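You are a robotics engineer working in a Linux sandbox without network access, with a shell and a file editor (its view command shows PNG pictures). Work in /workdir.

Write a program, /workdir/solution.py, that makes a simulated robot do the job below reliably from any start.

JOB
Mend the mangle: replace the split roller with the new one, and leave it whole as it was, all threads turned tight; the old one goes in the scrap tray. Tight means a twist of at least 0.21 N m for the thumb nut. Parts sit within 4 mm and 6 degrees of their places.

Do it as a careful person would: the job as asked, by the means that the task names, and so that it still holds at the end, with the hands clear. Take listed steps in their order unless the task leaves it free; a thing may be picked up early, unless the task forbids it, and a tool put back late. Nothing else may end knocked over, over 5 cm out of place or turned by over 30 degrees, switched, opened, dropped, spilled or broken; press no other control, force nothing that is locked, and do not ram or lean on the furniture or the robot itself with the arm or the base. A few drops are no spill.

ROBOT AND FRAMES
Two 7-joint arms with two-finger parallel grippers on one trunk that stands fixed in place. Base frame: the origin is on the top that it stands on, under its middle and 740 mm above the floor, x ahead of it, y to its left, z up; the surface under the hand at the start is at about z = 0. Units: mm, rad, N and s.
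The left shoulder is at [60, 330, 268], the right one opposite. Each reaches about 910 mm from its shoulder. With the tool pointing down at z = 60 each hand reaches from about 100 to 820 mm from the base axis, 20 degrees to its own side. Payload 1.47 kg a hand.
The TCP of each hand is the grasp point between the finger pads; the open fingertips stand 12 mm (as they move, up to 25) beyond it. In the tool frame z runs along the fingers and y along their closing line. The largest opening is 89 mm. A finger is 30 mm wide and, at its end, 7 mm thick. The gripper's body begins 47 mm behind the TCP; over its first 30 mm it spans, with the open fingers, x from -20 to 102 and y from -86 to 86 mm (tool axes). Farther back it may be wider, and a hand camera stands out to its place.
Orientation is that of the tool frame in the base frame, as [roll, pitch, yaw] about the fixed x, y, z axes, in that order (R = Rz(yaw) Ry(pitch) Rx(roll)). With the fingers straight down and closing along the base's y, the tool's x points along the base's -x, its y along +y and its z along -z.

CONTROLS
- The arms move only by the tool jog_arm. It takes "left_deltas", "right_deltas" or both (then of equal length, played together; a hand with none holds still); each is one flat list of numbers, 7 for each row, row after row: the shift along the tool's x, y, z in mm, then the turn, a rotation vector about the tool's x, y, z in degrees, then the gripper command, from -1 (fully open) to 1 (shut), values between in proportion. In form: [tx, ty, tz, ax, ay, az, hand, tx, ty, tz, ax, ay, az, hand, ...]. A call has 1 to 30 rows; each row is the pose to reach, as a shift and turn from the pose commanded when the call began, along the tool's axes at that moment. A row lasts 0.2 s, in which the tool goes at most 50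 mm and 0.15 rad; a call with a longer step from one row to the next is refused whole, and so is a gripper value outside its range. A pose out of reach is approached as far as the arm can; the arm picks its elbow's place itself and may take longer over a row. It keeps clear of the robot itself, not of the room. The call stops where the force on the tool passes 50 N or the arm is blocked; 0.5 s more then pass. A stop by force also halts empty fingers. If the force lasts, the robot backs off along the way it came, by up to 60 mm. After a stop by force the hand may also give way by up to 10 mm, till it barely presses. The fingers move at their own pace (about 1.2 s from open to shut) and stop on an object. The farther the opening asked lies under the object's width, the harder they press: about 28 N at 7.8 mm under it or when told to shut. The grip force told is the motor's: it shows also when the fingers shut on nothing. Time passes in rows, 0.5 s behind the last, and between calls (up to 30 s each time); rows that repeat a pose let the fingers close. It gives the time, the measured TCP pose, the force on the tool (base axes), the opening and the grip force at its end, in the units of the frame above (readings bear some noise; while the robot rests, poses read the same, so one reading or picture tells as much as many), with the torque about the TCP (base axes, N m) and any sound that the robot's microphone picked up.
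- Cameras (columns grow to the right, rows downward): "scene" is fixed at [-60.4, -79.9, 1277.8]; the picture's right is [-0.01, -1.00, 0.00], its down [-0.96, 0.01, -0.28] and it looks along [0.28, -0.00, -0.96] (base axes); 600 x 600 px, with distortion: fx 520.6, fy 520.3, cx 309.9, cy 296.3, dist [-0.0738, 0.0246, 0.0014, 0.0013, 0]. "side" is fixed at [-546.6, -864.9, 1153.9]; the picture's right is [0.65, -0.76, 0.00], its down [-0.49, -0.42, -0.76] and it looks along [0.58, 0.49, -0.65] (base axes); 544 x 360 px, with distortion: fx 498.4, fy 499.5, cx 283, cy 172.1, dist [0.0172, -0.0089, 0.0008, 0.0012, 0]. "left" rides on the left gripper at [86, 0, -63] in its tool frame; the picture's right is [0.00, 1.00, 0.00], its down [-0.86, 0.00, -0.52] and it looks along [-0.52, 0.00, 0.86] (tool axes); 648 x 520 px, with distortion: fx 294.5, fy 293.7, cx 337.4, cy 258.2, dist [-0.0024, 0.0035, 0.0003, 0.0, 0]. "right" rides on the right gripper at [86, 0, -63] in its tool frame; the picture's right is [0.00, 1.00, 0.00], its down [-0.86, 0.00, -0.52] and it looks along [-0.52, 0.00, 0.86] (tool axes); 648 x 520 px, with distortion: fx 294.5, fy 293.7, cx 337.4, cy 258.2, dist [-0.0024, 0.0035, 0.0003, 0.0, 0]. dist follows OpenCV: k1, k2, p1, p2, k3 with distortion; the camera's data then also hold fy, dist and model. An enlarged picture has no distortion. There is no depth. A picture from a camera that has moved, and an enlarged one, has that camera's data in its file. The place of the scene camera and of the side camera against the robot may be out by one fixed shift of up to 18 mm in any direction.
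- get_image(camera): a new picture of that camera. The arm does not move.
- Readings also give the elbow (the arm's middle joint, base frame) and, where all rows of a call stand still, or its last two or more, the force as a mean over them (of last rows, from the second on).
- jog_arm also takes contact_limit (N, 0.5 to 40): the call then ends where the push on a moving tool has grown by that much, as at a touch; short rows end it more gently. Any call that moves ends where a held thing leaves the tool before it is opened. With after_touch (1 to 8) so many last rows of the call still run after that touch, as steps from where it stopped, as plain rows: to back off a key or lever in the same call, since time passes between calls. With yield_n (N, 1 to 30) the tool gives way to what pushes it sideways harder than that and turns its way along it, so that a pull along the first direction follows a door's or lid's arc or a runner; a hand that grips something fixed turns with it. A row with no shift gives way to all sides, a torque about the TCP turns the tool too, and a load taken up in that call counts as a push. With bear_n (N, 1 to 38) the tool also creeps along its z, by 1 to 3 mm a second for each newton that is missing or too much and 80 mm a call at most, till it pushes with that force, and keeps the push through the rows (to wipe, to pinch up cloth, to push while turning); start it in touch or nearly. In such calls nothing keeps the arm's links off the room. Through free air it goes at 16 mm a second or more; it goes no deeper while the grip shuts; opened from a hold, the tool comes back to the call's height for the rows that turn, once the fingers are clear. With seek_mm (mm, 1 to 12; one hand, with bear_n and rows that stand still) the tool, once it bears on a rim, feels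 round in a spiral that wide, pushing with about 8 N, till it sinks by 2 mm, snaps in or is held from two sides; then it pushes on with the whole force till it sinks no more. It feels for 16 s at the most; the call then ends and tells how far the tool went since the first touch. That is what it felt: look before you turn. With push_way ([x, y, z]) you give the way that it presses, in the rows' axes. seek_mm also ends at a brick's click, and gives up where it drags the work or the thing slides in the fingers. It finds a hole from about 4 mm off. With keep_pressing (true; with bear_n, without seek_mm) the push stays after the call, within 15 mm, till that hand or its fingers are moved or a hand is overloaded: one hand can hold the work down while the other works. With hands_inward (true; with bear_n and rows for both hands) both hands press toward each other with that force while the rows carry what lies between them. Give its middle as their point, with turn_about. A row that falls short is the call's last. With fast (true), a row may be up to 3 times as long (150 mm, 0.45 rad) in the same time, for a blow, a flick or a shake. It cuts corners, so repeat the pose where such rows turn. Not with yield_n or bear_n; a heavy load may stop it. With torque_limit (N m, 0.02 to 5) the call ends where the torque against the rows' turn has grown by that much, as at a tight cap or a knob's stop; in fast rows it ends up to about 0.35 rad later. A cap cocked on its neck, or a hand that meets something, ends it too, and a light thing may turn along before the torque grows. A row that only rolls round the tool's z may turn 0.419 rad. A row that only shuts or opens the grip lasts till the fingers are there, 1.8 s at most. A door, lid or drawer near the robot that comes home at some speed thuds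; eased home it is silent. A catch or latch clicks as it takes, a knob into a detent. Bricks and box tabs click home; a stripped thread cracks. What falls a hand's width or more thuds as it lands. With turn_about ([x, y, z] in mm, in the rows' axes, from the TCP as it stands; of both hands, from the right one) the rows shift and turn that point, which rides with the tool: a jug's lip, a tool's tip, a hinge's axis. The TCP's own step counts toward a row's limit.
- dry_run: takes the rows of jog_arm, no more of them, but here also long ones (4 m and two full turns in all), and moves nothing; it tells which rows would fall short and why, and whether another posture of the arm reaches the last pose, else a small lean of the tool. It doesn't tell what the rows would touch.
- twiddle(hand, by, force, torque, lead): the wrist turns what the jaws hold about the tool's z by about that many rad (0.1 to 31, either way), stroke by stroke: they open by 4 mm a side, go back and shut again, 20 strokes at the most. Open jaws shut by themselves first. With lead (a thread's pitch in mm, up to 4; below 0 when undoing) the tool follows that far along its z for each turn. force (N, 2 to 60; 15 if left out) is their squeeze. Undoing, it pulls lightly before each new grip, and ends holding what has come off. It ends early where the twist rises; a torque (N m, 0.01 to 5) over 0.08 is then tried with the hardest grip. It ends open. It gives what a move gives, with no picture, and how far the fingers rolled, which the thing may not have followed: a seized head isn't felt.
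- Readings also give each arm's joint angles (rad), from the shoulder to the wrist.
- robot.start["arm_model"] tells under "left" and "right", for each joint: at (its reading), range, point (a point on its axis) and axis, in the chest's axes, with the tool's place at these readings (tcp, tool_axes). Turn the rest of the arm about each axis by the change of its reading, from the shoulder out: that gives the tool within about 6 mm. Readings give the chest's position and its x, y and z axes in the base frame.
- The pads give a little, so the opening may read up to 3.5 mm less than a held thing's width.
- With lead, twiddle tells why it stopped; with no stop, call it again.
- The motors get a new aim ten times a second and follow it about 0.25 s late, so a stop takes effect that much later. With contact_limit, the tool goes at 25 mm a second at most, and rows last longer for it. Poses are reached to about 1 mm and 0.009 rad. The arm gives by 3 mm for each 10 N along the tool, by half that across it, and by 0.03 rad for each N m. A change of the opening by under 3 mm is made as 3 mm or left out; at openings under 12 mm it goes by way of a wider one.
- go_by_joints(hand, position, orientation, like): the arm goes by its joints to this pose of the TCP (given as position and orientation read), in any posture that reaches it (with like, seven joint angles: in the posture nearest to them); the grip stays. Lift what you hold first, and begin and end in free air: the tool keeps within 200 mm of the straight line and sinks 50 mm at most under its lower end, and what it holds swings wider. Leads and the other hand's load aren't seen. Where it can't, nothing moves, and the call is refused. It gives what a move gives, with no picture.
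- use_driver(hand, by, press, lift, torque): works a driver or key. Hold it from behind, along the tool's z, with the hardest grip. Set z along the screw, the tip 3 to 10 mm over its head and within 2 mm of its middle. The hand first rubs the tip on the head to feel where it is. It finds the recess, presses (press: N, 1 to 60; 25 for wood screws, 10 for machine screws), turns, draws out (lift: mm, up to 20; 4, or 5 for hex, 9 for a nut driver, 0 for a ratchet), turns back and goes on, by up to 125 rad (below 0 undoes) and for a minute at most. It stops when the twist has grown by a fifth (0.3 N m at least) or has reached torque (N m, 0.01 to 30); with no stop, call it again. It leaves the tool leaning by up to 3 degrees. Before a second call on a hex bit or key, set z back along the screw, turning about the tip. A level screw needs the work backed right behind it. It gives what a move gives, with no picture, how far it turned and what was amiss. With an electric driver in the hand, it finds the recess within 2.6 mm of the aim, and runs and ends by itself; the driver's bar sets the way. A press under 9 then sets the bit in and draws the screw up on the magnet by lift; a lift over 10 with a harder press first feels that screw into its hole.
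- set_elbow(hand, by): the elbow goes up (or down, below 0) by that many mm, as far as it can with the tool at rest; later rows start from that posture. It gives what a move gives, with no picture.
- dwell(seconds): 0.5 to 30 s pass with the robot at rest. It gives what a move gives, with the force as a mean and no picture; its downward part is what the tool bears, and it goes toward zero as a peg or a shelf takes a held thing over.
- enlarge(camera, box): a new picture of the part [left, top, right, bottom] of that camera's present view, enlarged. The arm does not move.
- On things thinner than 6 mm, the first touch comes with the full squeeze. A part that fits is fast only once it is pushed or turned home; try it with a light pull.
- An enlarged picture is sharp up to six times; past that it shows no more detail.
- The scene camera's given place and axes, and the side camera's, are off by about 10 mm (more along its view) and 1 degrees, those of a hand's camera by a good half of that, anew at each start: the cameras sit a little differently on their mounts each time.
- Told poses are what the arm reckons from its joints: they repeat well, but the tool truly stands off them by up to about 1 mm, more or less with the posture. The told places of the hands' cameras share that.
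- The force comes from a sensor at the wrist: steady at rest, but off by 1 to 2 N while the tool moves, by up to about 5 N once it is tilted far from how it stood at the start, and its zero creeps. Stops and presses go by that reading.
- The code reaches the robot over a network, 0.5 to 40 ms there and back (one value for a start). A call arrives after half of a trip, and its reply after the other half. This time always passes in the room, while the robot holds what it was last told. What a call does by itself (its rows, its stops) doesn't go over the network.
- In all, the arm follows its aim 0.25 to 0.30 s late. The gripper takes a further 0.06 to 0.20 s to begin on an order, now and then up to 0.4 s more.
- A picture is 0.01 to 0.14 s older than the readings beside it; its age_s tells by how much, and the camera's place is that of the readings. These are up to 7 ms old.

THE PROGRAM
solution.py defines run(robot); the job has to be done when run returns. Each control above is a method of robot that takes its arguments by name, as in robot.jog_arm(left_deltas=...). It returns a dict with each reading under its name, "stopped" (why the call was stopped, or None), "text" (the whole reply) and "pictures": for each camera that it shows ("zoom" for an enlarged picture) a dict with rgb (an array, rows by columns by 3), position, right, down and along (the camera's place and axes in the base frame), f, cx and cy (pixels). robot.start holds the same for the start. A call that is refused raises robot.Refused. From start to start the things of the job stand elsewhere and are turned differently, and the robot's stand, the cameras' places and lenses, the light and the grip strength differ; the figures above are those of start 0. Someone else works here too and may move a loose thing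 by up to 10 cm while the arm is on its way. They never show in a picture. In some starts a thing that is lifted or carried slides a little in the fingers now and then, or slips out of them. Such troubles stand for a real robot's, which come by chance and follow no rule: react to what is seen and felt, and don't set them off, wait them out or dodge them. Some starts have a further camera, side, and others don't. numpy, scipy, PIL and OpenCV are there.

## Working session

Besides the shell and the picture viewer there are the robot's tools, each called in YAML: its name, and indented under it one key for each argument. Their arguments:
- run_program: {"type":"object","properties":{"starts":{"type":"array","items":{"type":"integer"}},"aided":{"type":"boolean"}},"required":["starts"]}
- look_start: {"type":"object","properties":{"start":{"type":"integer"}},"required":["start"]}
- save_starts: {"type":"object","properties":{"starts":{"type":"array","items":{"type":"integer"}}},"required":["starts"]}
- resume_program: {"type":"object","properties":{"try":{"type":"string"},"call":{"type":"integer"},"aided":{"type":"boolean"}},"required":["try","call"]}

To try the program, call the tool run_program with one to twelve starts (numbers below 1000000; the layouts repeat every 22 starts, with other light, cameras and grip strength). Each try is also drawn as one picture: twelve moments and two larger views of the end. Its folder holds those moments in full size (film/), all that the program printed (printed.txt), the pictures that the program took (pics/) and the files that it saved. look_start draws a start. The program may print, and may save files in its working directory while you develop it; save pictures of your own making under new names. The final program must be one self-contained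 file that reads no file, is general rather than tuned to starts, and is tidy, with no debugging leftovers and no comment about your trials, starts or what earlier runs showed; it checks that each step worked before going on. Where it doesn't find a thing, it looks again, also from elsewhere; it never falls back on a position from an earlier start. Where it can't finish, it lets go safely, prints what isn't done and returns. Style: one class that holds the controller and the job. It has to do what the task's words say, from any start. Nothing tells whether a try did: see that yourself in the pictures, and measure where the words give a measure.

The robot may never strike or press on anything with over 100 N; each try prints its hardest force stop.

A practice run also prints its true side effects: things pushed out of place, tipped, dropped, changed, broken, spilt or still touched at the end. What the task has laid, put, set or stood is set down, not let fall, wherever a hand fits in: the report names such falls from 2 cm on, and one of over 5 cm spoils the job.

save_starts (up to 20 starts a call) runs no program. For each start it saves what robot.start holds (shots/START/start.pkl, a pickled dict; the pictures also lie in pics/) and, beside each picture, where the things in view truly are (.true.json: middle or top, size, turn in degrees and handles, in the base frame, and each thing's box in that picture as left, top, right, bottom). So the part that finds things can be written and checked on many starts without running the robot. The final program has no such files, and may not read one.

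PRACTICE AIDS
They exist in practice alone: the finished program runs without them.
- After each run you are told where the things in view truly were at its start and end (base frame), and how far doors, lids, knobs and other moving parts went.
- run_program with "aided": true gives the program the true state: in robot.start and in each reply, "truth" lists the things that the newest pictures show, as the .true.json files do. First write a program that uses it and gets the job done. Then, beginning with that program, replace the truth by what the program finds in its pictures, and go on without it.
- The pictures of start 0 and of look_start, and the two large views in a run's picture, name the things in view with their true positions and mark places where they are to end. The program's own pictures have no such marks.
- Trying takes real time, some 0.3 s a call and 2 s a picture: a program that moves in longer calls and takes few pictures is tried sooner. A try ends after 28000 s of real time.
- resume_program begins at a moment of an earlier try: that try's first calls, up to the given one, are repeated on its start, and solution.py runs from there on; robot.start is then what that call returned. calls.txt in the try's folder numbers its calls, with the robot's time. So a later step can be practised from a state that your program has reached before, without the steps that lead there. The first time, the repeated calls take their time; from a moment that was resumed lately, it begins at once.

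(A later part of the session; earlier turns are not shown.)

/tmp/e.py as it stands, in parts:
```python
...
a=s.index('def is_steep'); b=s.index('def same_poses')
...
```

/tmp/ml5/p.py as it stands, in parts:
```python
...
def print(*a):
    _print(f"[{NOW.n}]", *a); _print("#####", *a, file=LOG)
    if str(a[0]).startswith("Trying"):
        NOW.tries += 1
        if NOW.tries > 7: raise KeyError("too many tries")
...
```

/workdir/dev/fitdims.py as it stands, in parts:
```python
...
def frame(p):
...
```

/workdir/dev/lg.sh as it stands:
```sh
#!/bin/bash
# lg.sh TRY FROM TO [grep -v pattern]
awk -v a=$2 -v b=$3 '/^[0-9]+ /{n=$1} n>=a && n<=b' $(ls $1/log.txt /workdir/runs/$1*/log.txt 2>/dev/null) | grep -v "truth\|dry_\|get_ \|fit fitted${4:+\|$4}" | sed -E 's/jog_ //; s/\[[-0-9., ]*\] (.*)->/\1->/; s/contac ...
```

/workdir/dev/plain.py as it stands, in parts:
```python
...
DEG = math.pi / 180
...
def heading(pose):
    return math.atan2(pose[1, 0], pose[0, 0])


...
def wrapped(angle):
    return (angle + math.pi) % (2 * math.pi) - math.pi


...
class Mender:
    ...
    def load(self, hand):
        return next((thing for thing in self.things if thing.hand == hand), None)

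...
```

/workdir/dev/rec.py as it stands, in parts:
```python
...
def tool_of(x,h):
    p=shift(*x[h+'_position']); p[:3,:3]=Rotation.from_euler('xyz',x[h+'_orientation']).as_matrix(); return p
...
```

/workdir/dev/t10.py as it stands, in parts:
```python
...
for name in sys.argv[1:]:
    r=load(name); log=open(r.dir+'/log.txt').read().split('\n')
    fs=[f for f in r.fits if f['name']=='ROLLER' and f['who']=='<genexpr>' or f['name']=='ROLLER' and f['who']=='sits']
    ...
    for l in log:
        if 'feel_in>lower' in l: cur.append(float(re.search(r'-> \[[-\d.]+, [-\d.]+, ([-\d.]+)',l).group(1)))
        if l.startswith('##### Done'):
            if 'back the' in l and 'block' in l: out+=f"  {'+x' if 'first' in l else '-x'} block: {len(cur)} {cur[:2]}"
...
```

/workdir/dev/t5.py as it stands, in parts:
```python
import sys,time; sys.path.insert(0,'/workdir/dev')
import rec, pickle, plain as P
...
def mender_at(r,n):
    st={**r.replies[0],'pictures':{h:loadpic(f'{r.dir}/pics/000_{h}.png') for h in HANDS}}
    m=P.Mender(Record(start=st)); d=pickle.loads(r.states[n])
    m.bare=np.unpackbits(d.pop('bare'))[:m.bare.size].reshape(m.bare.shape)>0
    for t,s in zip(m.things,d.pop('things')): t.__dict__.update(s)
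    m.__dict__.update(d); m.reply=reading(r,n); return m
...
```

```bash
cd /workdir; cat > dev/t11.py <<'E'
import sys,warnings,re; warnings.simplefilter('ignore'); sys.path.insert(0,'/workdir/dev')
from t5 import *
# for every insertion: where the first aim was against where the tool ended, in the mangle's axes
for name in sys.argv[1:]:
    r=load(name); log=open(r.dir+'/log.txt').read().split('\n')
    cur=[]; seen=[]
    fr=mender_at(r,max(r.states)).frame.pose
    for l in log:
        if l.strip().startswith('mangle ('): seen.append(l)
        mm=re.match(r'(\d+) t\d+ (cpu\S+ )?([LR]) jog_ (\S+)',l)
        if mm and mm.group(4) in('feel_in>lower','feel_in>move','let_go>grip'):
            if not cur: s0=seen[-1]
            cur.append((int(mm.group(1)),'left' if mm.group(3)=='L' else 'right',mm.group(4)))
        if l.startswith('##### Done'):
            cur=cur[[c[2] for c in cur].index('feel_in>move'):] if any(c[2]=='feel_in>move' for c in cur) else []
            if cur and ' put ' in l:
                c,h,_=cur[1]; a=tool_of(r.replies[c],h); n=sum(c[2]=='feel_in>lower' for c in cur)
                m=mender_at(r,c); aim=m.aims[h]
                e=tool_of(r.replies[cur[-1][0]],h)
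                d=fr[:3,:3].T@(a[:3,3]-e[:3,3]); d2=fr[:3,:3].T@(aim[:3,3]-e[:3,3])
                nums=np.array(re.findall(r'-?\d+\.\d+',s0)[:12],float); ds=fr[:2,:2].T@(nums[6:8]-nums[0:2]); df=fr[:2,:2].T@(nums[0:2]-fr[:2,3])
                print(name[-3:],h[0],l[16:-1][-24:].ljust(24),'lowers',n,'entry-end',d[:2],'yaw %.1f'%(wrapped(heading(a)-heading(e))/DEG),'| seen-filter',ds,'%.1f'%(nums[11]-nums[5]),'filter-final',df, 'call',c)
            cur=[]
E
python3 dev/t11.py 018_start101 018_start103 018_start104 018_start106 018_start107 018_start108 018_start109
```

```text
101 l in the new roller        lowers 1 entry-end [-0.02 -1.24] yaw 0.0 | seen-filter [ 0.04 -0.31] -0.1 filter-final [ 0.38 -0.29] call 189
101 l the second bearing block lowers 1 entry-end [ 0.44 -0.14] yaw 0.0 | seen-filter [-0.13  0.05] 0.1 filter-final [ 0.24 -0.24] call 207
101 l  the first bearing block lowers 17 entry-end [-0.07 -1.15] yaw 0.1 | seen-filter [-0.13  0.05] -0.1 filter-final [ 0.24 -0.24] call 225
101 l back the leaf spring     lowers 1 entry-end [1.01 0.7 ] yaw -0.4 | seen-filter [-0.12  0.49] 0.1 filter-final [ 0.16 -0.06] call 286
101 l back the top bar         lowers 1 entry-end [1.11 0.52] yaw 0.0 | seen-filter [-0.45  0.01] 0.0 filter-final [ 0.2  -0.15] call 304
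101 l ack the second thumb nut lowers 1 entry-end [-0.77  1.4 ] yaw -81.9 | seen-filter [-0.63 -0.08] -0.2 filter-final [ 0.07 -0.1 ] call 322
101 l back the first thumb nut lowers 1 entry-end [-0.14 -0.85] yaw -65.0 | seen-filter [-0.89  0.02] -0.1 filter-final [ 0.03 -0.01] call 366
103 r in the new roller        lowers 3 entry-end [-0.08  1.28] yaw 0.3 | seen-filter [-0.6   1.91] 0.0 filter-final [-0.33  0.13] call 193
103 r the second bearing block lowers 12 entry-end [-0.06  0.75] yaw 0.1 | seen-filter [-0.16  0.16] -0.1 filter-final [-0.37  0.04] call 215
103 r  the first bearing block lowers 2 entry-end [-0.1   0.02] yaw -0.5 | seen-filter [ 0.09 -0.03] 0.1 filter-final [-0.46  0.07] call 261
103 r back the leaf spring     lowers 1 entry-end [-0.42 -0.28] yaw 0.2 | seen-filter [ 0.03 -0.22] 0.2 filter-final [-0.37  0.04] call 281
103 r back the top bar         lowers 1 entry-end [-0.48 -0.16] yaw 0.0 | seen-filter [0.32 0.31] 0.0 filter-final [-0.37  0.04] call 303
103 r ack the second thumb nut lowers 1 entry-end [0.95 0.3 ] yaw 169.9 | seen-filter [0.54 0.02] -0.1 filter-final [-0.27  0.01] call 321
103 r back the first thumb nut lowers 1 entry-end [-0.01 -2.12] yaw 150.9 | seen-filter [-0.25  0.19] -0.4 filter-final [-0.14  0.07] call 354
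104 l in the new roller        lowers 1 entry-end [0.33 0.47] yaw 0.0 | seen-filter [-0.1   0.03] 0.0 filter-final [-0.12 -0.01] call 206
104 l the second bearing block lowers 1 entry-end [-0.37  0.95] yaw 0.5 | seen-filter [-0.24 -0.14] -0.1 filter-final [-0.15 -0.1 ] call 224
104 r  the first bearing block lowers 1 entry-end [-0.24 -0.12] yaw 0.0 | seen-filter [-0.2  -0.36] 0.2 filter-final [-0.36 -0.15] call 244
104 r back the leaf spring     lowers 1 entry-end [-0.21  0.38] yaw -0.1 | seen-filter [-0.12 -0.07] -0.1 filter-final [-0.36 -0.15] call 262
104 r back the top bar         lowers 1 entry-end [1.01 0.68] yaw 0.0 | seen-filter [0. 0.] 0.0 filter-final [-0.24 -0.08] call 280
104 r ack the second thumb nut lowers 1 entry-end [0.61 0.36] yaw -168.4 | seen-filter [0.34 0.12] 0.2 filter-final [-0.22  0.02] call 298
104 r back the first thumb nut lowers 1 entry-end [-0.35 -3.31] yaw -85.3 | seen-filter [-0.03 -0.1 ] -0.1 filter-final [-0.02 -0.03] call 342
106 r in the new roller        lowers 5 entry-end [-0.29 -1.43] yaw 0.1 | seen-filter [-0.15 -2.2 ] 0.1 filter-final [-0.14 -0.17] call 202
106 r the second bearing block lowers 11 entry-end [ 1.21 -0.25] yaw 0.0 | seen-filter [0.15 0.28] 0.0 filter-final [-0.12 -0.08] call 229
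106 r  the first bearing block lowers 1 entry-end [-0.37 -0.6 ] yaw 0.1 | seen-filter [-0.11 -0.08] -0.2 filter-final [-0.14 -0.17] call 273
106 r back the leaf spring     lowers 1 entry-end [-0.06  0.19] yaw 0.0 | seen-filter [-0.43 -0.13] -0.1 filter-final [-0.12 -0.08] call 295
106 r back the top bar         lowers 1 entry-end [ 0.56 -0.42] yaw 0.0 | seen-filter [-0.4   0.67] -0.1 filter-final [-0.12 -0.08] call 313
106 r ack the second thumb nut lowers 1 entry-end [0.16 0.97] yaw 121.1 | seen-filter [0.03 0.2 ] 0.2 filter-final [-0.12 -0.08] call 331
106 r back the first thumb nut lowers 1 entry-end [ 0.78 -2.16] yaw 70.2 | seen-filter [0.36 0.35] 0.0 filter-final [-0.02 -0.09] call 381
107 r in the new roller        lowers 10 entry-end [-0.46 -3.53] yaw 0.5 | seen-filter [-0.22 -2.25] 0.0 filter-final [-0.27  0.04] call 239
107 r the second bearing block lowers 1 entry-end [0.45 0.49] yaw 0.0 | seen-filter [-0.25 -0.13] 0.1 filter-final [-0.43  0.2 ] call 282
107 r  the first bearing block lowers 3 entry-end [-0.65  0.65] yaw -0.5 | seen-filter [-0.13 -0.38] -0.2 filter-final [-0.46  0.1 ] call 300
107 r back the leaf spring     lowers 2 entry-end [-1.18  0.6 ] yaw 0.0 | seen-filter [-0.35 -0.1 ] 0.0 filter-final [-0.4  -0.02] call 345
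107 r back the top bar         lowers 1 entry-end [0.31 0.64] yaw 0.0 | seen-filter [-0.13  0.25] 0.1 filter-final [-0.4  -0.02] call 365
107 r ack the second thumb nut lowers 1 entry-end [0.69 0.83] yaw 126.7 | seen-filter [0.32 0.32] 0.1 filter-final [-0.18  0.01] call 383
107 r back the first thumb nut lowers 1 entry-end [ 1.04 -1.92] yaw 49.0 | seen-filter [ 0.47 -0.16] 0.0 filter-final [0.04 0.04] call 418
108 r in the new roller        lowers 1 entry-end [0.46 0.03] yaw 0.0 | seen-filter [0.15 0.42] 0.0 filter-final [0.18 0.06] call 183
108 l the second bearing block lowers 9 entry-end [-1.34 -0.  ] yaw 0.1 | seen-filter [ 0.85 -0.29] -0.2 filter-final [ 0.2  -0.04] call 252
108 l  the first bearing block lowers 2 entry-end [ 0.42 -0.37] yaw 0.5 | seen-filter [-0.3  -0.04] 0.1 filter-final [ 0.2  -0.04] call 292
108 l back the leaf spring     lowers 1 entry-end [0.15 0.31] yaw -0.1 | seen-filter [-0.11  0.09] 0.1 filter-final [0.08 0.05] call 312
108 l back the top bar         lowers 1 entry-end [0.54 0.36] yaw 0.0 | seen-filter [-0.02  0.91] -0.2 filter-final [0.08 0.05] call 330
108 l ack the second thumb nut lowers 1 entry-end [-0.56  1.13] yaw -93.1 | seen-filter [-0.2  -0.03] 0.0 filter-final [0.08 0.05] call 349
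108 r back the first thumb nut lowers 1 entry-end [-1.65 -0.53] yaw -54.4 | seen-filter [-0.34  0.26] 0.1 filter-final [-0.01  0.03] call 444
109 l in the new roller        lowers 5 entry-end [-1.61 -0.39] yaw 0.1 | seen-filter [-0.06 -1.5 ] 0.2 filter-final [0.43 0.04] call 192
109 l the second bearing block lowers 1 entry-end [0.28 0.4 ] yaw 0.0 | seen-filter [0.15 0.49] -0.1 filter-final [0.44 0.13] call 218
109 l  the first bearing block lowers 4 entry-end [-0.4  -0.33] yaw 0.0 | seen-filter [0. 0.] 0.2 filter-final [0.34 0.15] call 236
109 l back the leaf spring     lowers 1 entry-end [ 0.79 -0.27] yaw 0.0 | seen-filter [-0.02 -0.2 ] -0.1 filter-final [0.34 0.15] call 260
109 l back the top bar         lowers 1 entry-end [ 0.68 -0.36] yaw -0.5 | seen-filter [-0.02 -0.2 ] 0.1 filter-final [0.33 0.05] call 278
109 l ack the second thumb nut lowers 1 entry-end [-0.22 -0.27] yaw 176.5 | seen-filter [0.02 0.2 ] 0.1 filter-final [ 0.22 -0.04] call 296
109 l back the first thumb nut lowers 1 entry-end [-0.57 -1.64] yaw -98.9 | seen-filter [-0.2   0.02] 0.2 filter-final [0.03 0.08] call 340
```

```bash
cd /workdir; W=150 dev/lg.sh 018_start104 340 373 "mangle (\|measure_mangle"; echo;  W=150 dev/lg.sh 018_start106 381 423 "mangle (\|measure_mangle"
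```

```text
 fit measure_load NUT [340] (592.7 -61.5 253.3 | -0.1 -0.1 104.9) moved [ 2.4 0.08 -0.77] [-0.02 -0.1 -0. ] share 0.98 n 54
 fit measure_load NUT [340] (592.6 -60.7 253.8 | -0.1 -1.5 104.9) moved [ 3.19 0.06 -0.3 ] [-0.01 -1.46 0. ] share 1.00 n 56
 fit measure_load NUT [340] (592.6 -60.7 253.8 | -0.1 -1.4 104.9) moved [ 3.18 0.06 -0.3 ] [-0.01 -1.45 0. ] share 1.00 n 56
341 t617 R feel_in>move 1r -> [594.5,-65.6,282.7] (-0.1 0.0 104.4) F[-0.1,0.0,-1.5] T[0.0,-0.02,0.0] w28.8 
342 t618 R feel_in>move 2r -> [593.9,-66.5,266.4] (-0.1 0.0 104.4) F[0.0,0.0,-1.1] T[-0.01,-0.02,0.0] w28.8 
343 t620 R feel_in>lower 10r {'cl': 4} -> [593.8,-66.0,252.7] (0.0 0.0 104.4) F[0.4,0.2,-0.5] T[-0.02,0.07,0.01] w28.8 STOP 9 
346 t624 R screw_on>stroke 12r {'tl': 0.1} -> [595.1,-61.3,251.6] (-0.1 0.8 -141.9) F[8.9,8.7,-4.5] T[0.09,-0.11,0.02] w28.8 
347 t632 R screw_on>stroke 30r {'tl': 0.1} -> [593.2,-63.0,251.3] (-0.1 0.0 -142.1) F[-3.5,3.0,-0.1] T[0.05,-0.1,0.03] w28.8 
348 t640 R screw_on>stroke 30r {'tl': 0.1} -> [593.1,-63.1,250.2] (-0.2 0.2 -142.1) F[-2.2,3.2,-0.5] T[0.05,0.02,0.01] w29.1 
349 t649 R screw_on>stroke 30r {'tl': 0.1} -> [593.0,-63.2,249.7] (-0.2 0.0 -142.3) F[-2.6,3.6,-0.1] T[0.02,-0.01,0.02] w29.1 
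350 t656 R screw_on>stroke 30r {'tl': 0.1} -> [593.7,-62.8,249.0] (-0.1 0.1 -141.8) F[-2.4,3.5,-0.2] T[0.12,-0.09,0.03] w29.1 
351 t664 R screw_on>stroke 30r {'tl': 0.1} -> [593.1,-63.0,247.7] (-0.1 0.0 -142.4) F[-2.8,3.3,-0.1] T[0.06,-0.09,0.03] w29.1 
352 t673 R screw_on>stroke 30r {'tl': 0.1} -> [593.1,-62.9,247.8] (-0.0 0.2 -85.3) F[-1.4,-0.4,0.5] T[0.0,-0.07,-0.1] w28.8 STOP 30 (right hand): the 
353 t674 R screw_on>tighten 4r -> [592.8,-61.9,248.0] (0.1 0.0 -27.2) F[0.0,-0.2,-0.9] T[0.02,0.0,0.01] w39.7 
354 t676 R tighten>grip 1r -> [592.7,-62.7,248.3] (-0.1 0.1 -27.3) F[-1.2,-1.38,-0.57] T[-0.05,0.03,0.01] w29.1 
355 t677 R screw_on>tighten 2r {'tl': 0.28} -> [592.7,-62.6,248.3] (0.0 0.1 -31.1) F[-1.9,-2.4,0.1] T[-0.22,0.14,0.14] w29.1 
356 t678 R screw_on>tighten 2r {'tl': 0.28} -> [592.7,-62.6,248.2] (-0.0 0.1 -34.8) F[-1.3,-2.5,-0.1] T[-0.24,0.12,0.19] w29.1 
357 t679 R screw_on>tighten 2r {'tl': 0.28} -> [592.8,-62.6,248.2] (0.1 0.2 -38.9) F[-1.1,-2.5,-0.4] T[-0.22,0.23,0.25] w29.1 
358 t680 R screw_on>tighten 2r {'tl': 0.28} -> [592.8,-62.6,248.2] (-0.0 0.2 -42.9) F[-1.5,-2.6,-0.6] T[-0.04,0.07,0.26] w29.1 
359 t681 R screw_on>tighten 2r {'tl': 0.28} -> [592.9,-62.6,248.2] (-0.1 0.3 -46.5) F[-0.9,-2.9,-0.7] T[0.06,0.03,0.3] w29.1 
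360 t682 R screw_on>tighten 2r {'tl': 0.28} -> [592.9,-62.6,248.2] (-0.1 0.4 -50.5) F[-3.4,-4.3,0.5] T[0.0,0.0,0.47] w29.1 
361 t683 R screw_on>tighten 2r {'tl': 0.28} -> [592.9,-62.6,248.1] (0.0 0.0 -54.7) F[-3.1,-3.8,-0.2] T[-0.03,-0.02,0.36] w29.4 
362 t684 R screw_on>tighten 2r {'tl': 0.28} -> [592.8,-62.6,248.0] (0.2 0.2 -58.7) F[0.2,-1.4,-0.8] T[-0.09,0.09,0.32] w29.4 
363 t685 R screw_on>tighten 2r {'tl': 0.28} -> [592.7,-62.1,247.8] (0.1 0.2 -63.0) F[0.1,-0.2,-0.7] T[0.0,-0.04,0.26] w30.1 
364 t689 R screw_on>stroke 27r {'tl': 0.1} -> [593.4,-63.1,247.9] (-0.1 0.0 -171.7) F[0.0,-1.2,-0.8] T[0.0,0.0,-0.07] w29.1 STOP 15 (right hand): the 
365 t691 R screw_on>tighten 4r -> [593.3,-62.9,247.8] (-0.1 0.0 -169.9) F[0.0,-0.2,-0.7] T[0.02,-0.01,0.0] w39.7 
366 t692 R tighten>grip 1r -> [593.4,-63.2,247.8] (-0.1 0.0 -169.9) F[-0.04,-0.62,-0.54] T[-0.22,-0.09,0.02] w28.8 
367 t694 R screw_on>tighten 2r {'tl': 0.28} -> [593.4,-63.2,247.8] (-0.1 0.1 -170.8) F[0.4,-0.4,-0.6] T[0.07,-0.01,-0.28] w29.1 STOP 2 (right hand): t
368 t695 R let_go>grip 1r -> [593.4,-63.2,247.8] (-0.1 0.1 -170.3) F[-0.07,-0.21,-0.79] T[0.03,-0.02,0.0] w42.5 
369 t696 R let_go>move 3r -> [593.0,-63.3,326.9] (-0.1 0.1 -170.3) F[-0.2,-0.1,-1.1] T[0.01,-0.03,0.0] w42.5 
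 fit sits NUT [370] (593.2 -63.0 218.2 | -0.0 -0.0 14.8) moved [-0.44 0.42 0.41] [-0. -0.05 -0.01] share 0.95 n 84
 fit sits NUT [370] (592.4 -63.1 219.9 | -0.0 -0.9 14.7) moved [-1.18 0.52 2.05] [-0.05 -0.93 -0.07] share 0.96 n 84
##### Done: put back the first thumb nut.
372 t703 R step_aside>go 30r -> [352.5,-555.0,450.6] (0.1 0.1 -44.6) F[-0.1,-0.3,-0.4] T[0.03,-0.02,0.0] w42.5 
373 t705 R step_aside>go 8r -> [251.0,-580.4,451.0] (0.1 -0.1 -100.0) F[0.0,-0.3,-1.0] T[0.05,-0.01,-0.01] w42.5 
##### cpu 18 t 704.8

381 t642 R feel_in>move 2r -> [149.2,17.8,264.2] (0.0 -0.1 -51.3) F[0.5,0.1,-1.1] T[-0.02,0.07,0.0] w29.4 TEXT head pan,tilt: [-0.236,1.126]
382 t643 R feel_in>lower 10r {'cl': 4} -> [149.0,17.6,261.2] (0.0 -0.1 -51.3) F[-0.2,-0.3,0.3] T[-0.05,0.0,-0.01] w29.4 STOP 5 
383 t648 R refit>feel_in 1r {'bear_n': 6,'seek_mm': 3} -> [147.3,16.6,251.0] (0.2 -0.1 -50.9) F[0.48,-0.14,3.63] T[-0.01,0.06,-0.01] w29.4 STOP 1 (rig
386 t650 R screw_on>stroke 3r {'tl': 0.1} -> [147.1,16.6,250.9] (0.2 -0.1 -93.5) F[-0.2,0.1,0.2] T[-0.03,0.03,-0.01] w29.4 TEXT head pan,tilt: [-0.236
387 t659 R screw_on>stroke 30r {'tl': 0.1} -> [147.0,16.8,250.1] (0.2 0.0 -94.1) F[-0.2,-0.1,0.0] T[0.0,0.04,0.0] w29.4 TEXT head pan,tilt: [-0.236,1.
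388 t667 R screw_on>stroke 30r {'tl': 0.1} -> [147.2,16.8,248.7] (0.1 0.0 -93.7) F[0.2,0.0,-0.2] T[-0.01,0.04,-0.01] w29.4 TEXT head pan,tilt: [-0.236
389 t675 R screw_on>stroke 30r {'tl': 0.1} -> [147.0,17.0,248.2] (0.2 0.0 -94.0) F[0.4,-0.2,0.2] T[-0.02,0.07,-0.02] w30.1 TEXT head pan,tilt: [-0.236
390 t684 R screw_on>stroke 30r {'tl': 0.1} -> [147.1,16.8,247.4] (-0.0 0.0 -93.6) F[0.4,0.5,-0.2] T[-0.06,0.02,0.01] w30.1 TEXT head pan,tilt: [-0.236
391 t692 R screw_on>stroke 30r {'tl': 0.1} -> [147.3,16.8,246.1] (0.1 0.1 -93.8) F[0.0,-0.7,0.6] T[0.0,-0.04,-0.01] w30.1 TEXT head pan,tilt: [-0.236,
392 t701 R screw_on>stroke 30r {'tl': 0.1} -> [147.0,16.6,245.3] (0.2 0.2 -93.8) F[0.4,1.3,-0.2] T[-0.05,0.07,-0.02] w29.4 TEXT head pan,tilt: [-0.236
393 t708 R screw_on>stroke 30r {'tl': 0.1} -> [147.1,16.9,245.6] (-0.1 0.1 108.3) F[0.4,0.2,0.0] T[-0.05,0.03,-0.07] w29.4 STOP 22 (right hand): the t
394 t710 R screw_on>tighten 4r -> [146.9,17.0,245.4] (-0.1 0.2 166.2) F[0.3,0.0,0.0] T[-0.01,0.04,0.0] w39.7 TEXT head pan,tilt: [-0.236,1.126]
395 t711 R tighten>grip 1r -> [146.9,17.0,245.3] (-0.1 0.2 166.2) F[0.14,0.13,0.04] T[-0.02,0.02,0.0] w29.4 TEXT head pan,tilt: [-0.236,1.126]
396 t712 R screw_on>tighten 2r {'tl': 0.28} -> [146.9,17.0,245.3] (-0.1 0.2 162.2) F[0.7,0.3,-0.1] T[-0.04,0.0,0.12] w29.4 TEXT head pan,tilt: [-0.236
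397 t713 R screw_on>tighten 2r {'tl': 0.28} -> [146.9,17.0,245.3] (-0.1 0.2 158.1) F[0.2,0.4,0.1] T[-0.05,0.02,0.17] w29.4 TEXT head pan,tilt: [-0.236
398 t714 R screw_on>tighten 2r {'tl': 0.28} -> [146.9,17.0,245.3] (-0.1 0.2 154.4) F[0.6,0.0,0.2] T[-0.03,0.05,0.2] w29.4 TEXT head pan,tilt: [-0.236,
399 t715 R screw_on>tighten 2r {'tl': 0.28} -> [146.9,17.1,245.3] (-0.1 0.2 150.3) F[0.3,-0.2,0.3] T[-0.01,0.03,0.28] w29.4 TEXT head pan,tilt: [-0.23
400 t716 R screw_on>tighten 2r {'tl': 0.28} -> [146.9,17.1,245.0] (-0.1 0.2 146.4) F[0.5,0.5,-0.1] T[-0.03,0.05,0.27] w30.1 TEXT head pan,tilt: [-0.23
401 t717 R screw_on>tighten 2r {'tl': 0.28} -> [146.9,17.1,244.6] (-0.1 0.2 142.6) F[0.2,1.7,0.0] T[-0.02,-0.03,0.22] w30.1 TEXT head pan,tilt: [-0.23
402 t719 R screw_on>tighten 2r {'tl': 0.28} -> [147.0,17.1,244.5] (-0.1 0.2 138.0) F[0.4,1.5,-0.2] T[-0.02,-0.01,0.12] w29.4 TEXT head pan,tilt: [-0.2
403 t720 R screw_on>tighten 2r {'tl': 0.28} -> [146.6,17.5,244.5] (0.0 0.1 134.1) F[0.4,1.5,-0.1] T[0.02,0.03,0.14] w29.4 TEXT head pan,tilt: [-0.236,
404 t722 R screw_on>tighten 2r {'tl': 0.28} -> [147.2,16.8,244.6] (-0.2 0.0 130.3) F[0.4,2.0,-2.8] T[0.0,-0.07,0.18] w29.1 TEXT head pan,tilt: [-0.236
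405 t725 R screw_on>stroke 21r {'tl': 0.1} -> [147.1,16.9,247.6] (-0.0 0.2 -121.7) F[0.3,-0.4,0.4] T[0.01,0.02,-0.09] w29.1 STOP 9 (right hand): the t
406 t728 R screw_on>tighten 4r -> [147.2,16.7,245.5] (-0.0 0.2 -121.7) F[0.0,0.1,-0.1] T[-0.02,0.01,0.0] w39.7 TEXT head pan,tilt: [-0.236,1.126]
407 t729 R tighten>grip 1r -> [147.2,16.8,245.6] (-0.0 0.2 -121.7) F[-0.06,0.24,0.04] T[-0.03,0.09,-0.03] w29.1 TEXT head pan,tilt: [-0.236,1.126]
408 t730 R screw_on>tighten 2r {'tl': 0.28} -> [147.2,16.8,245.6] (-0.1 0.2 -125.4) F[-0.2,-0.1,0.1] T[0.03,0.05,0.09] w29.1 TEXT head pan,tilt: [-0.2
409 t731 R screw_on>tighten 2r {'tl': 0.28} -> [147.2,16.8,245.6] (-0.1 0.2 -129.3) F[0.5,-0.1,0.4] T[-0.02,-0.04,0.19] w29.1 TEXT head pan,tilt: [-0.
410 t732 R screw_on>tighten 2r {'tl': 0.28} -> [147.2,16.8,245.5] (-0.1 0.2 -133.2) F[0.1,0.1,0.2] T[-0.02,0.0,0.19] w29.1 TEXT head pan,tilt: [-0.236
411 t733 R screw_on>tighten 2r {'tl': 0.28} -> [147.2,16.8,245.5] (-0.1 0.2 -137.1) F[0.8,0.0,0.2] T[-0.03,-0.01,0.27] w29.1 TEXT head pan,tilt: [-0.2
412 t734 R screw_on>tighten 2r {'tl': 0.28} -> [147.2,16.8,245.4] (-0.1 0.3 -140.9) F[0.1,0.1,0.0] T[-0.01,0.02,0.28] w28.8 TEXT head pan,tilt: [-0.23
413 t735 R screw_on>tighten 2r {'tl': 0.28} -> [147.1,16.8,245.4] (-0.1 0.3 -144.9) F[0.6,-0.2,0.0] T[0.01,-0.01,0.38] w28.8 TEXT head pan,tilt: [-0.2
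414 t736 R screw_on>tighten 2r {'tl': 0.28} -> [147.0,16.7,245.4] (-0.1 0.3 -148.6) F[0.4,0.6,0.1] T[0.02,0.04,0.41] w28.8 TEXT head pan,tilt: [-0.236
415 t737 R screw_on>tighten 2r {'tl': 0.28} -> [146.9,16.6,245.3] (-0.1 0.3 -152.8) F[0.2,-1.9,-0.2] T[0.01,0.06,0.42] w29.1 TEXT head pan,tilt: [-0.2
416 t739 R screw_on>tighten 2r {'tl': 0.28} -> [146.7,16.6,245.3] (-0.1 0.3 -157.0) F[-2.3,4.5,-0.5] T[-0.16,-0.03,0.34] w29.1 TEXT head pan,tilt: [-0
417 t742 R screw_on>stroke 18r {'tl': 0.1} -> [147.0,16.5,245.5] (-0.1 0.3 -123.8) F[-1.0,-0.1,0.1] T[-0.01,-0.08,-0.17] w28.8 STOP 6 (right hand): th
418 t744 R screw_on>tighten 4r -> [147.1,16.6,245.5] (-0.1 0.3 -121.1) F[0.1,0.1,0.0] T[-0.03,0.02,-0.01] w40.3 TEXT head pan,tilt: [-0.236,1.126]
419 t746 R tighten>grip 1r -> [147.1,16.6,245.4] (-0.1 0.3 -121.1) F[0.22,-0.03,0.14] T[-0.12,0.14,-0.06] w29.1 TEXT head pan,tilt: [-0.236,1.126]
420 t746 R screw_on>tighten 2r {'tl': 0.28} -> [147.2,16.7,245.3] (-0.1 0.3 -122.5) F[-0.6,0.5,0.1] T[0.01,0.06,-0.39] w28.8 STOP 2 (right hand): the 
421 t748 R let_go>grip 1r -> [147.2,16.7,245.3] (-0.1 0.3 -121.5) F[-0.08,0.24,0.01] T[-0.02,0.02,-0.01] w41.9 TEXT head pan,tilt: [-0.236,1.126]
422 t749 R let_go>move 3r -> [147.0,15.8,325.6] (-0.2 0.4 -121.5) F[0.1,0.0,-0.2] T[-0.01,0.03,0.0] w41.9 TEXT head pan,tilt: [-0.236,1.126]
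 fit sits NUT [423] (147.0 17.0 218.1 | -0.0 -0.0 99.0) moved [-0.41 1.11 0.24] [-0.02 -0.03 0. ] share 0.90 n 84
 fit sits NUT [423] (146.8 16.7 219.2 | -0.5 -0.8 99.0) moved [-0.67 1.34 1.28] [-0.53 -0.77 -0.03] share 0.89 n 84
##### Done: put back the first thumb nut.
```

```bash
cd /workdir; W=190 dev/lg.sh 018_start107 279 327 "mangle (\|measure_mangle\|measure_load"; W=190 dev/lg.sh 018_start104 95 106 "mangle (\|measure_mangle\|measure_load"
```

```text
279 t444 R carry>go 17r -> [230.8,-219.7,309.8] (0.1 0.0 -161.6) F[0.1,0.3,-1.5] T[-0.06,0.02,0.01] w29.1 
281 t445 R feel_in>move 1r -> [229.1,-219.9,314.6] (-0.4 0.9 -161.1) F[0.1,0.4,-1.6] T[-0.05,0.01,0.0] w29.1 
282 t447 R feel_in>move 4r -> [228.8,-220.2,266.0] (-0.4 0.9 -161.1) F[0.2,0.5,-1.2] T[-0.1,0.03,0.01] w29.1 
283 t453 R feel_in>lower 27r {'cl': 4} -> [229.5,-220.5,194.4] (-0.4 0.9 -161.1) F[0.2,0.5,0.3] T[-0.07,0.04,0.02] w29.1 STOP 27
284 t454 R let_go>grip 1r -> [229.4,-220.5,194.4] (-0.4 0.9 -161.1) F[0.18,0.44,-0.15] T[-0.07,0.0,0.02] w40.9 
285 t455 R let_go>move 3r -> [228.7,-220.7,274.5] (-0.4 1.0 -161.1) F[0.2,0.4,-0.3] T[-0.07,0.02,-0.01] w40.9 
 fit sits BLOCK [286] (231.2 -219.1 133.5 | 0.0 -0.0 -70.1) moved [-0.01 0.18 -0.24] [ 0.02 -0.05 1.12] share 0.90 n 125
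 fit sits BLOCK [286] (232.6 -219.9 130.5 | -0.4 -1.0 -72.2) moved [ 1.22 1.29 -3.2 ] [-0.39 -0.95 -1. ] share 0.85 n 114
##### Done: put back the second bearing block.
288 t458 R approach>go 11r -> [377.0,-36.5,135.7] (0.1 0.3 168.2) F[0.0,0.5,-0.2] T[-0.07,-0.02,0.0] w40.9 
 find first bearing block True 150 [289] (374.9 -35.4 -0.0 | 0.0 -0.0 77.2) was (376.0 -36.0 0.0 | 0.0 0.0 78.6) shares [0.75,0.57,0.55]
291 t460 R take>move 2r -> [375.4,-36.7,101.6] (0.2 0.2 166.9) F[0.1,0.5,-0.2] T[-0.08,0.01,0.0] w40.9 
292 t463 R take>move 10r {'cl': 5} -> [374.5,-35.7,55.9] (0.2 0.2 167.0) F[0.2,0.4,-0.1] T[-0.06,0.03,0.02] w40.9 
 fit has_stayed BLOCK [293] (375.6 -35.4 -0.5 | -0.2 0.2 78.1) moved [ 0.2 -0.67 -0.47] [-0.15 0.16 0.94] share 0.85 n 190
294 t464 R take>grip 1r -> [374.6,-35.7,56.1] (0.2 0.2 167.0) F[0.2,0.57,-0.07] T[-0.03,-0.01,0.02] w29.1 
295 t466 R rise>move 4r -> [374.9,-35.9,116.2] (0.2 0.2 167.0) F[0.2,0.5,-1.7] T[-0.07,0.01,0.0] w29.1 
297 t468 R carry>go 9r -> [154.4,7.8,309.6] (0.1 -0.3 -161.2) F[0.1,0.3,-1.4] T[-0.05,0.02,0.01] w29.1 
299 t469 R feel_in>move 1r -> [154.7,7.9,311.6] (-0.0 -0.2 -161.2) F[0.1,0.2,-1.5] T[-0.03,0.0,0.01] w29.1 
300 t471 R feel_in>move 4r -> [154.7,8.2,262.2] (-0.0 0.2 -161.6) F[0.0,0.4,-1.6] T[-0.06,0.0,0.0] w29.1 
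301 t476 R feel_in>lower 28r {'cl': 4} -> [154.0,8.5,197.6] (-0.2 0.1 -161.7) F[-0.2,1.4,-1.8] T[0.02,0.04,0.02] w29.1 STOP 23
302 t477 R feel_in>move 1r -> [153.9,9.0,198.8] (0.6 0.0 -161.7) F[0.1,0.6,-1.5] T[-0.08,0.01,0.0] w29.1 
303 t479 R feel_in>lower 9r {'cl': 8} -> [154.3,9.2,190.4] (0.3 -0.1 -161.6) F[-0.5,0.8,0.2] T[-0.07,0.04,0.01] w29.1 STOP 9 
304 t480 R let_go>grip 1r -> [153.6,8.2,190.3] (0.3 -0.1 -161.6) F[0.0,0.74,-0.26] T[-0.08,-0.02,0.01] w40.9 
305 t482 R let_go>move 3r -> [153.2,8.5,270.1] (0.2 0.0 -161.5) F[-0.1,0.5,-0.4] T[-0.08,-0.01,0.0] w40.9 
 fit sits BLOCK [306] (154.9 9.4 133.1 | -0.0 0.0 108.8) moved [ 0.94 0.07 -0.14] [-0. 0.02 0.45] share 0.76 n 122
 fit sits BLOCK [306] (155.6 10.4 130.0 | 0.3 -1.5 108.3) moved [ 1.67 -0.93 -3.22] [ 0.31 -1.55 0.01] share 0.89 n 114
##### Trying again: the first bearing block doesn't sit in its place.
307 t482 R back_off>grip 1r -> [153.5,8.5,270.0] (0.3 -0.1 -161.6) F[0.19,0.64,-0.29] T[-0.11,0.0,0.01] w40.9 
309 t484 R bring>back_off 3r -> [153.2,8.4,345.5] (0.2 0.0 -161.6) F[0.2,0.3,-0.7] T[-0.03,0.02,0.0] w40.9 
311 t485 R approach>go 4r -> [155.0,8.4,270.8] (-0.1 0.1 -161.6) F[-0.1,0.8,-0.1] T[-0.11,-0.03,0.01] w40.9 
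314 t486 R take>move 2r -> [155.3,8.2,235.2] (-0.0 0.0 -161.6) F[0.1,0.7,-0.1] T[-0.11,0.01,0.01] w40.9 
315 t489 R take>move 10r {'cl': 5} -> [155.6,8.5,189.0] (-0.1 0.0 -161.6) F[0.2,0.2,-0.2] T[-0.03,0.02,0.01] w40.9 
316 t490 R take>grip 1r -> [155.5,8.7,189.2] (-0.1 0.0 -161.6) F[-0.08,0.95,0.12] T[-0.04,0.03,0.0] w29.1 
317 t494 R rise>move 15r {'cl': 9.3} -> [155.6,8.2,263.1] (-0.1 0.0 -161.6) F[0.4,0.4,-1.6] T[-0.06,0.06,-0.01] w29.1 
318 t494 R rise>move 2r -> [155.7,8.1,310.1] (-0.0 0.0 -161.6) F[0.2,0.2,-1.4] T[-0.04,0.02,0.02] w29.1 
320 t496 R carry>go 3r -> [155.7,8.4,310.0] (-0.1 0.0 -161.6) F[0.2,0.4,-1.5] T[-0.07,0.02,0.0] w29.1 
322 t497 R feel_in>move 1r -> [154.9,8.4,309.3] (0.4 0.2 -161.1) F[0.0,0.7,-1.7] T[-0.1,-0.01,0.0] w29.1 
323 t498 R feel_in>move 4r -> [154.6,8.3,260.8] (0.4 0.3 -161.1) F[0.3,0.6,-1.7] T[-0.1,0.03,0.02] w29.1 
324 t504 R feel_in>lower 28r {'cl': 4} -> [155.1,9.0,189.3] (0.4 0.2 -161.1) F[-0.2,0.0,0.0] T[-0.06,-0.02,0.01] w29.1 STOP 27
325 t505 R let_go>grip 1r -> [155.1,9.0,189.3] (0.4 0.2 -161.1) F[0.14,0.42,-0.3] T[-0.09,0.0,0.02] w40.9 
326 t506 R let_go>move 3r -> [155.3,9.3,269.0] (0.4 0.3 -161.7) F[0.2,0.8,-0.3] T[-0.11,0.01,0.01] w40.9 
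 fit sits BLOCK [327] (154.8 9.4 133.3 | -0.0 -0.0 109.0) moved [ 0.98 0. -0.19] [-0.01 -0. 0.67] share 0.79 n 123
 fit sits BLOCK [327] (155.7 10.5 130.2 | 0.3 -1.7 108.2) moved [ 1.74 -1.13 -3.3 ] [ 0.32 -1.7 -0.1 ] share 0.83 n 115
##### Done: put back the first bearing block.
95 t222 R take>move 9r {'cl': 5} -> [513.2,-105.0,228.3] (-0.0 0.0 14.9) F[-0.2,0.1,0.0] T[-0.01,-0.05,0.01] w47.7 
96 t223 R take>grip 1r -> [513.3,-105.0,228.6] (-0.0 -0.1 14.5) F[-0.11,0.08,0.35] T[-0.04,0.03,0.0] w36.0 
97 t225 R rise>move 8r {'cl': 9.6} -> [513.2,-105.1,266.6] (-0.0 -0.1 14.5) F[0.0,-0.1,-1.7] T[0.02,-0.06,0.0] w36.0 
98 t226 R rise>move 1r -> [512.4,-105.2,280.0] (-0.0 -0.1 14.5) F[-0.1,0.0,-1.5] T[0.01,-0.08,0.0] w36.0 
100 t229 R carry>go 10r -> [599.5,-268.3,87.4] (-0.0 0.0 14.5) F[-0.3,0.2,-0.3] T[-0.03,-0.06,0.0] w0.0 STOP 10 (right hand): the held thing left the tool; the commanded pose is now the meas
##### Trying again: the top bar has slipped out of the fingers.
101 t230 R back_off>grip 1r -> [599.5,-268.3,87.6] (-0.0 0.0 14.5) F[-0.27,0.01,-0.07] T[-0.01,-0.04,0.0] w48.4 
103 t231 R bring>back_off 3r -> [599.3,-268.0,162.3] (-0.0 0.0 14.5) F[-0.5,0.1,-0.7] T[-0.02,-0.08,-0.01] w48.4 
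105 t234 R look_at>go 8r -> [646.5,-141.8,340.1] (-0.1 0.0 59.9) F[-0.4,-0.1,-0.2] T[0.01,-0.07,0.0] w48.4 
 find top bar True 260 [106] (564.0 -267.7 -0.0 | -0.0 -0.0 13.5) was (568.5 -276.3 0.0 | 0.0 0.0 14.5) shares [0.88,0.39]
##### Done: take off the top bar.
```

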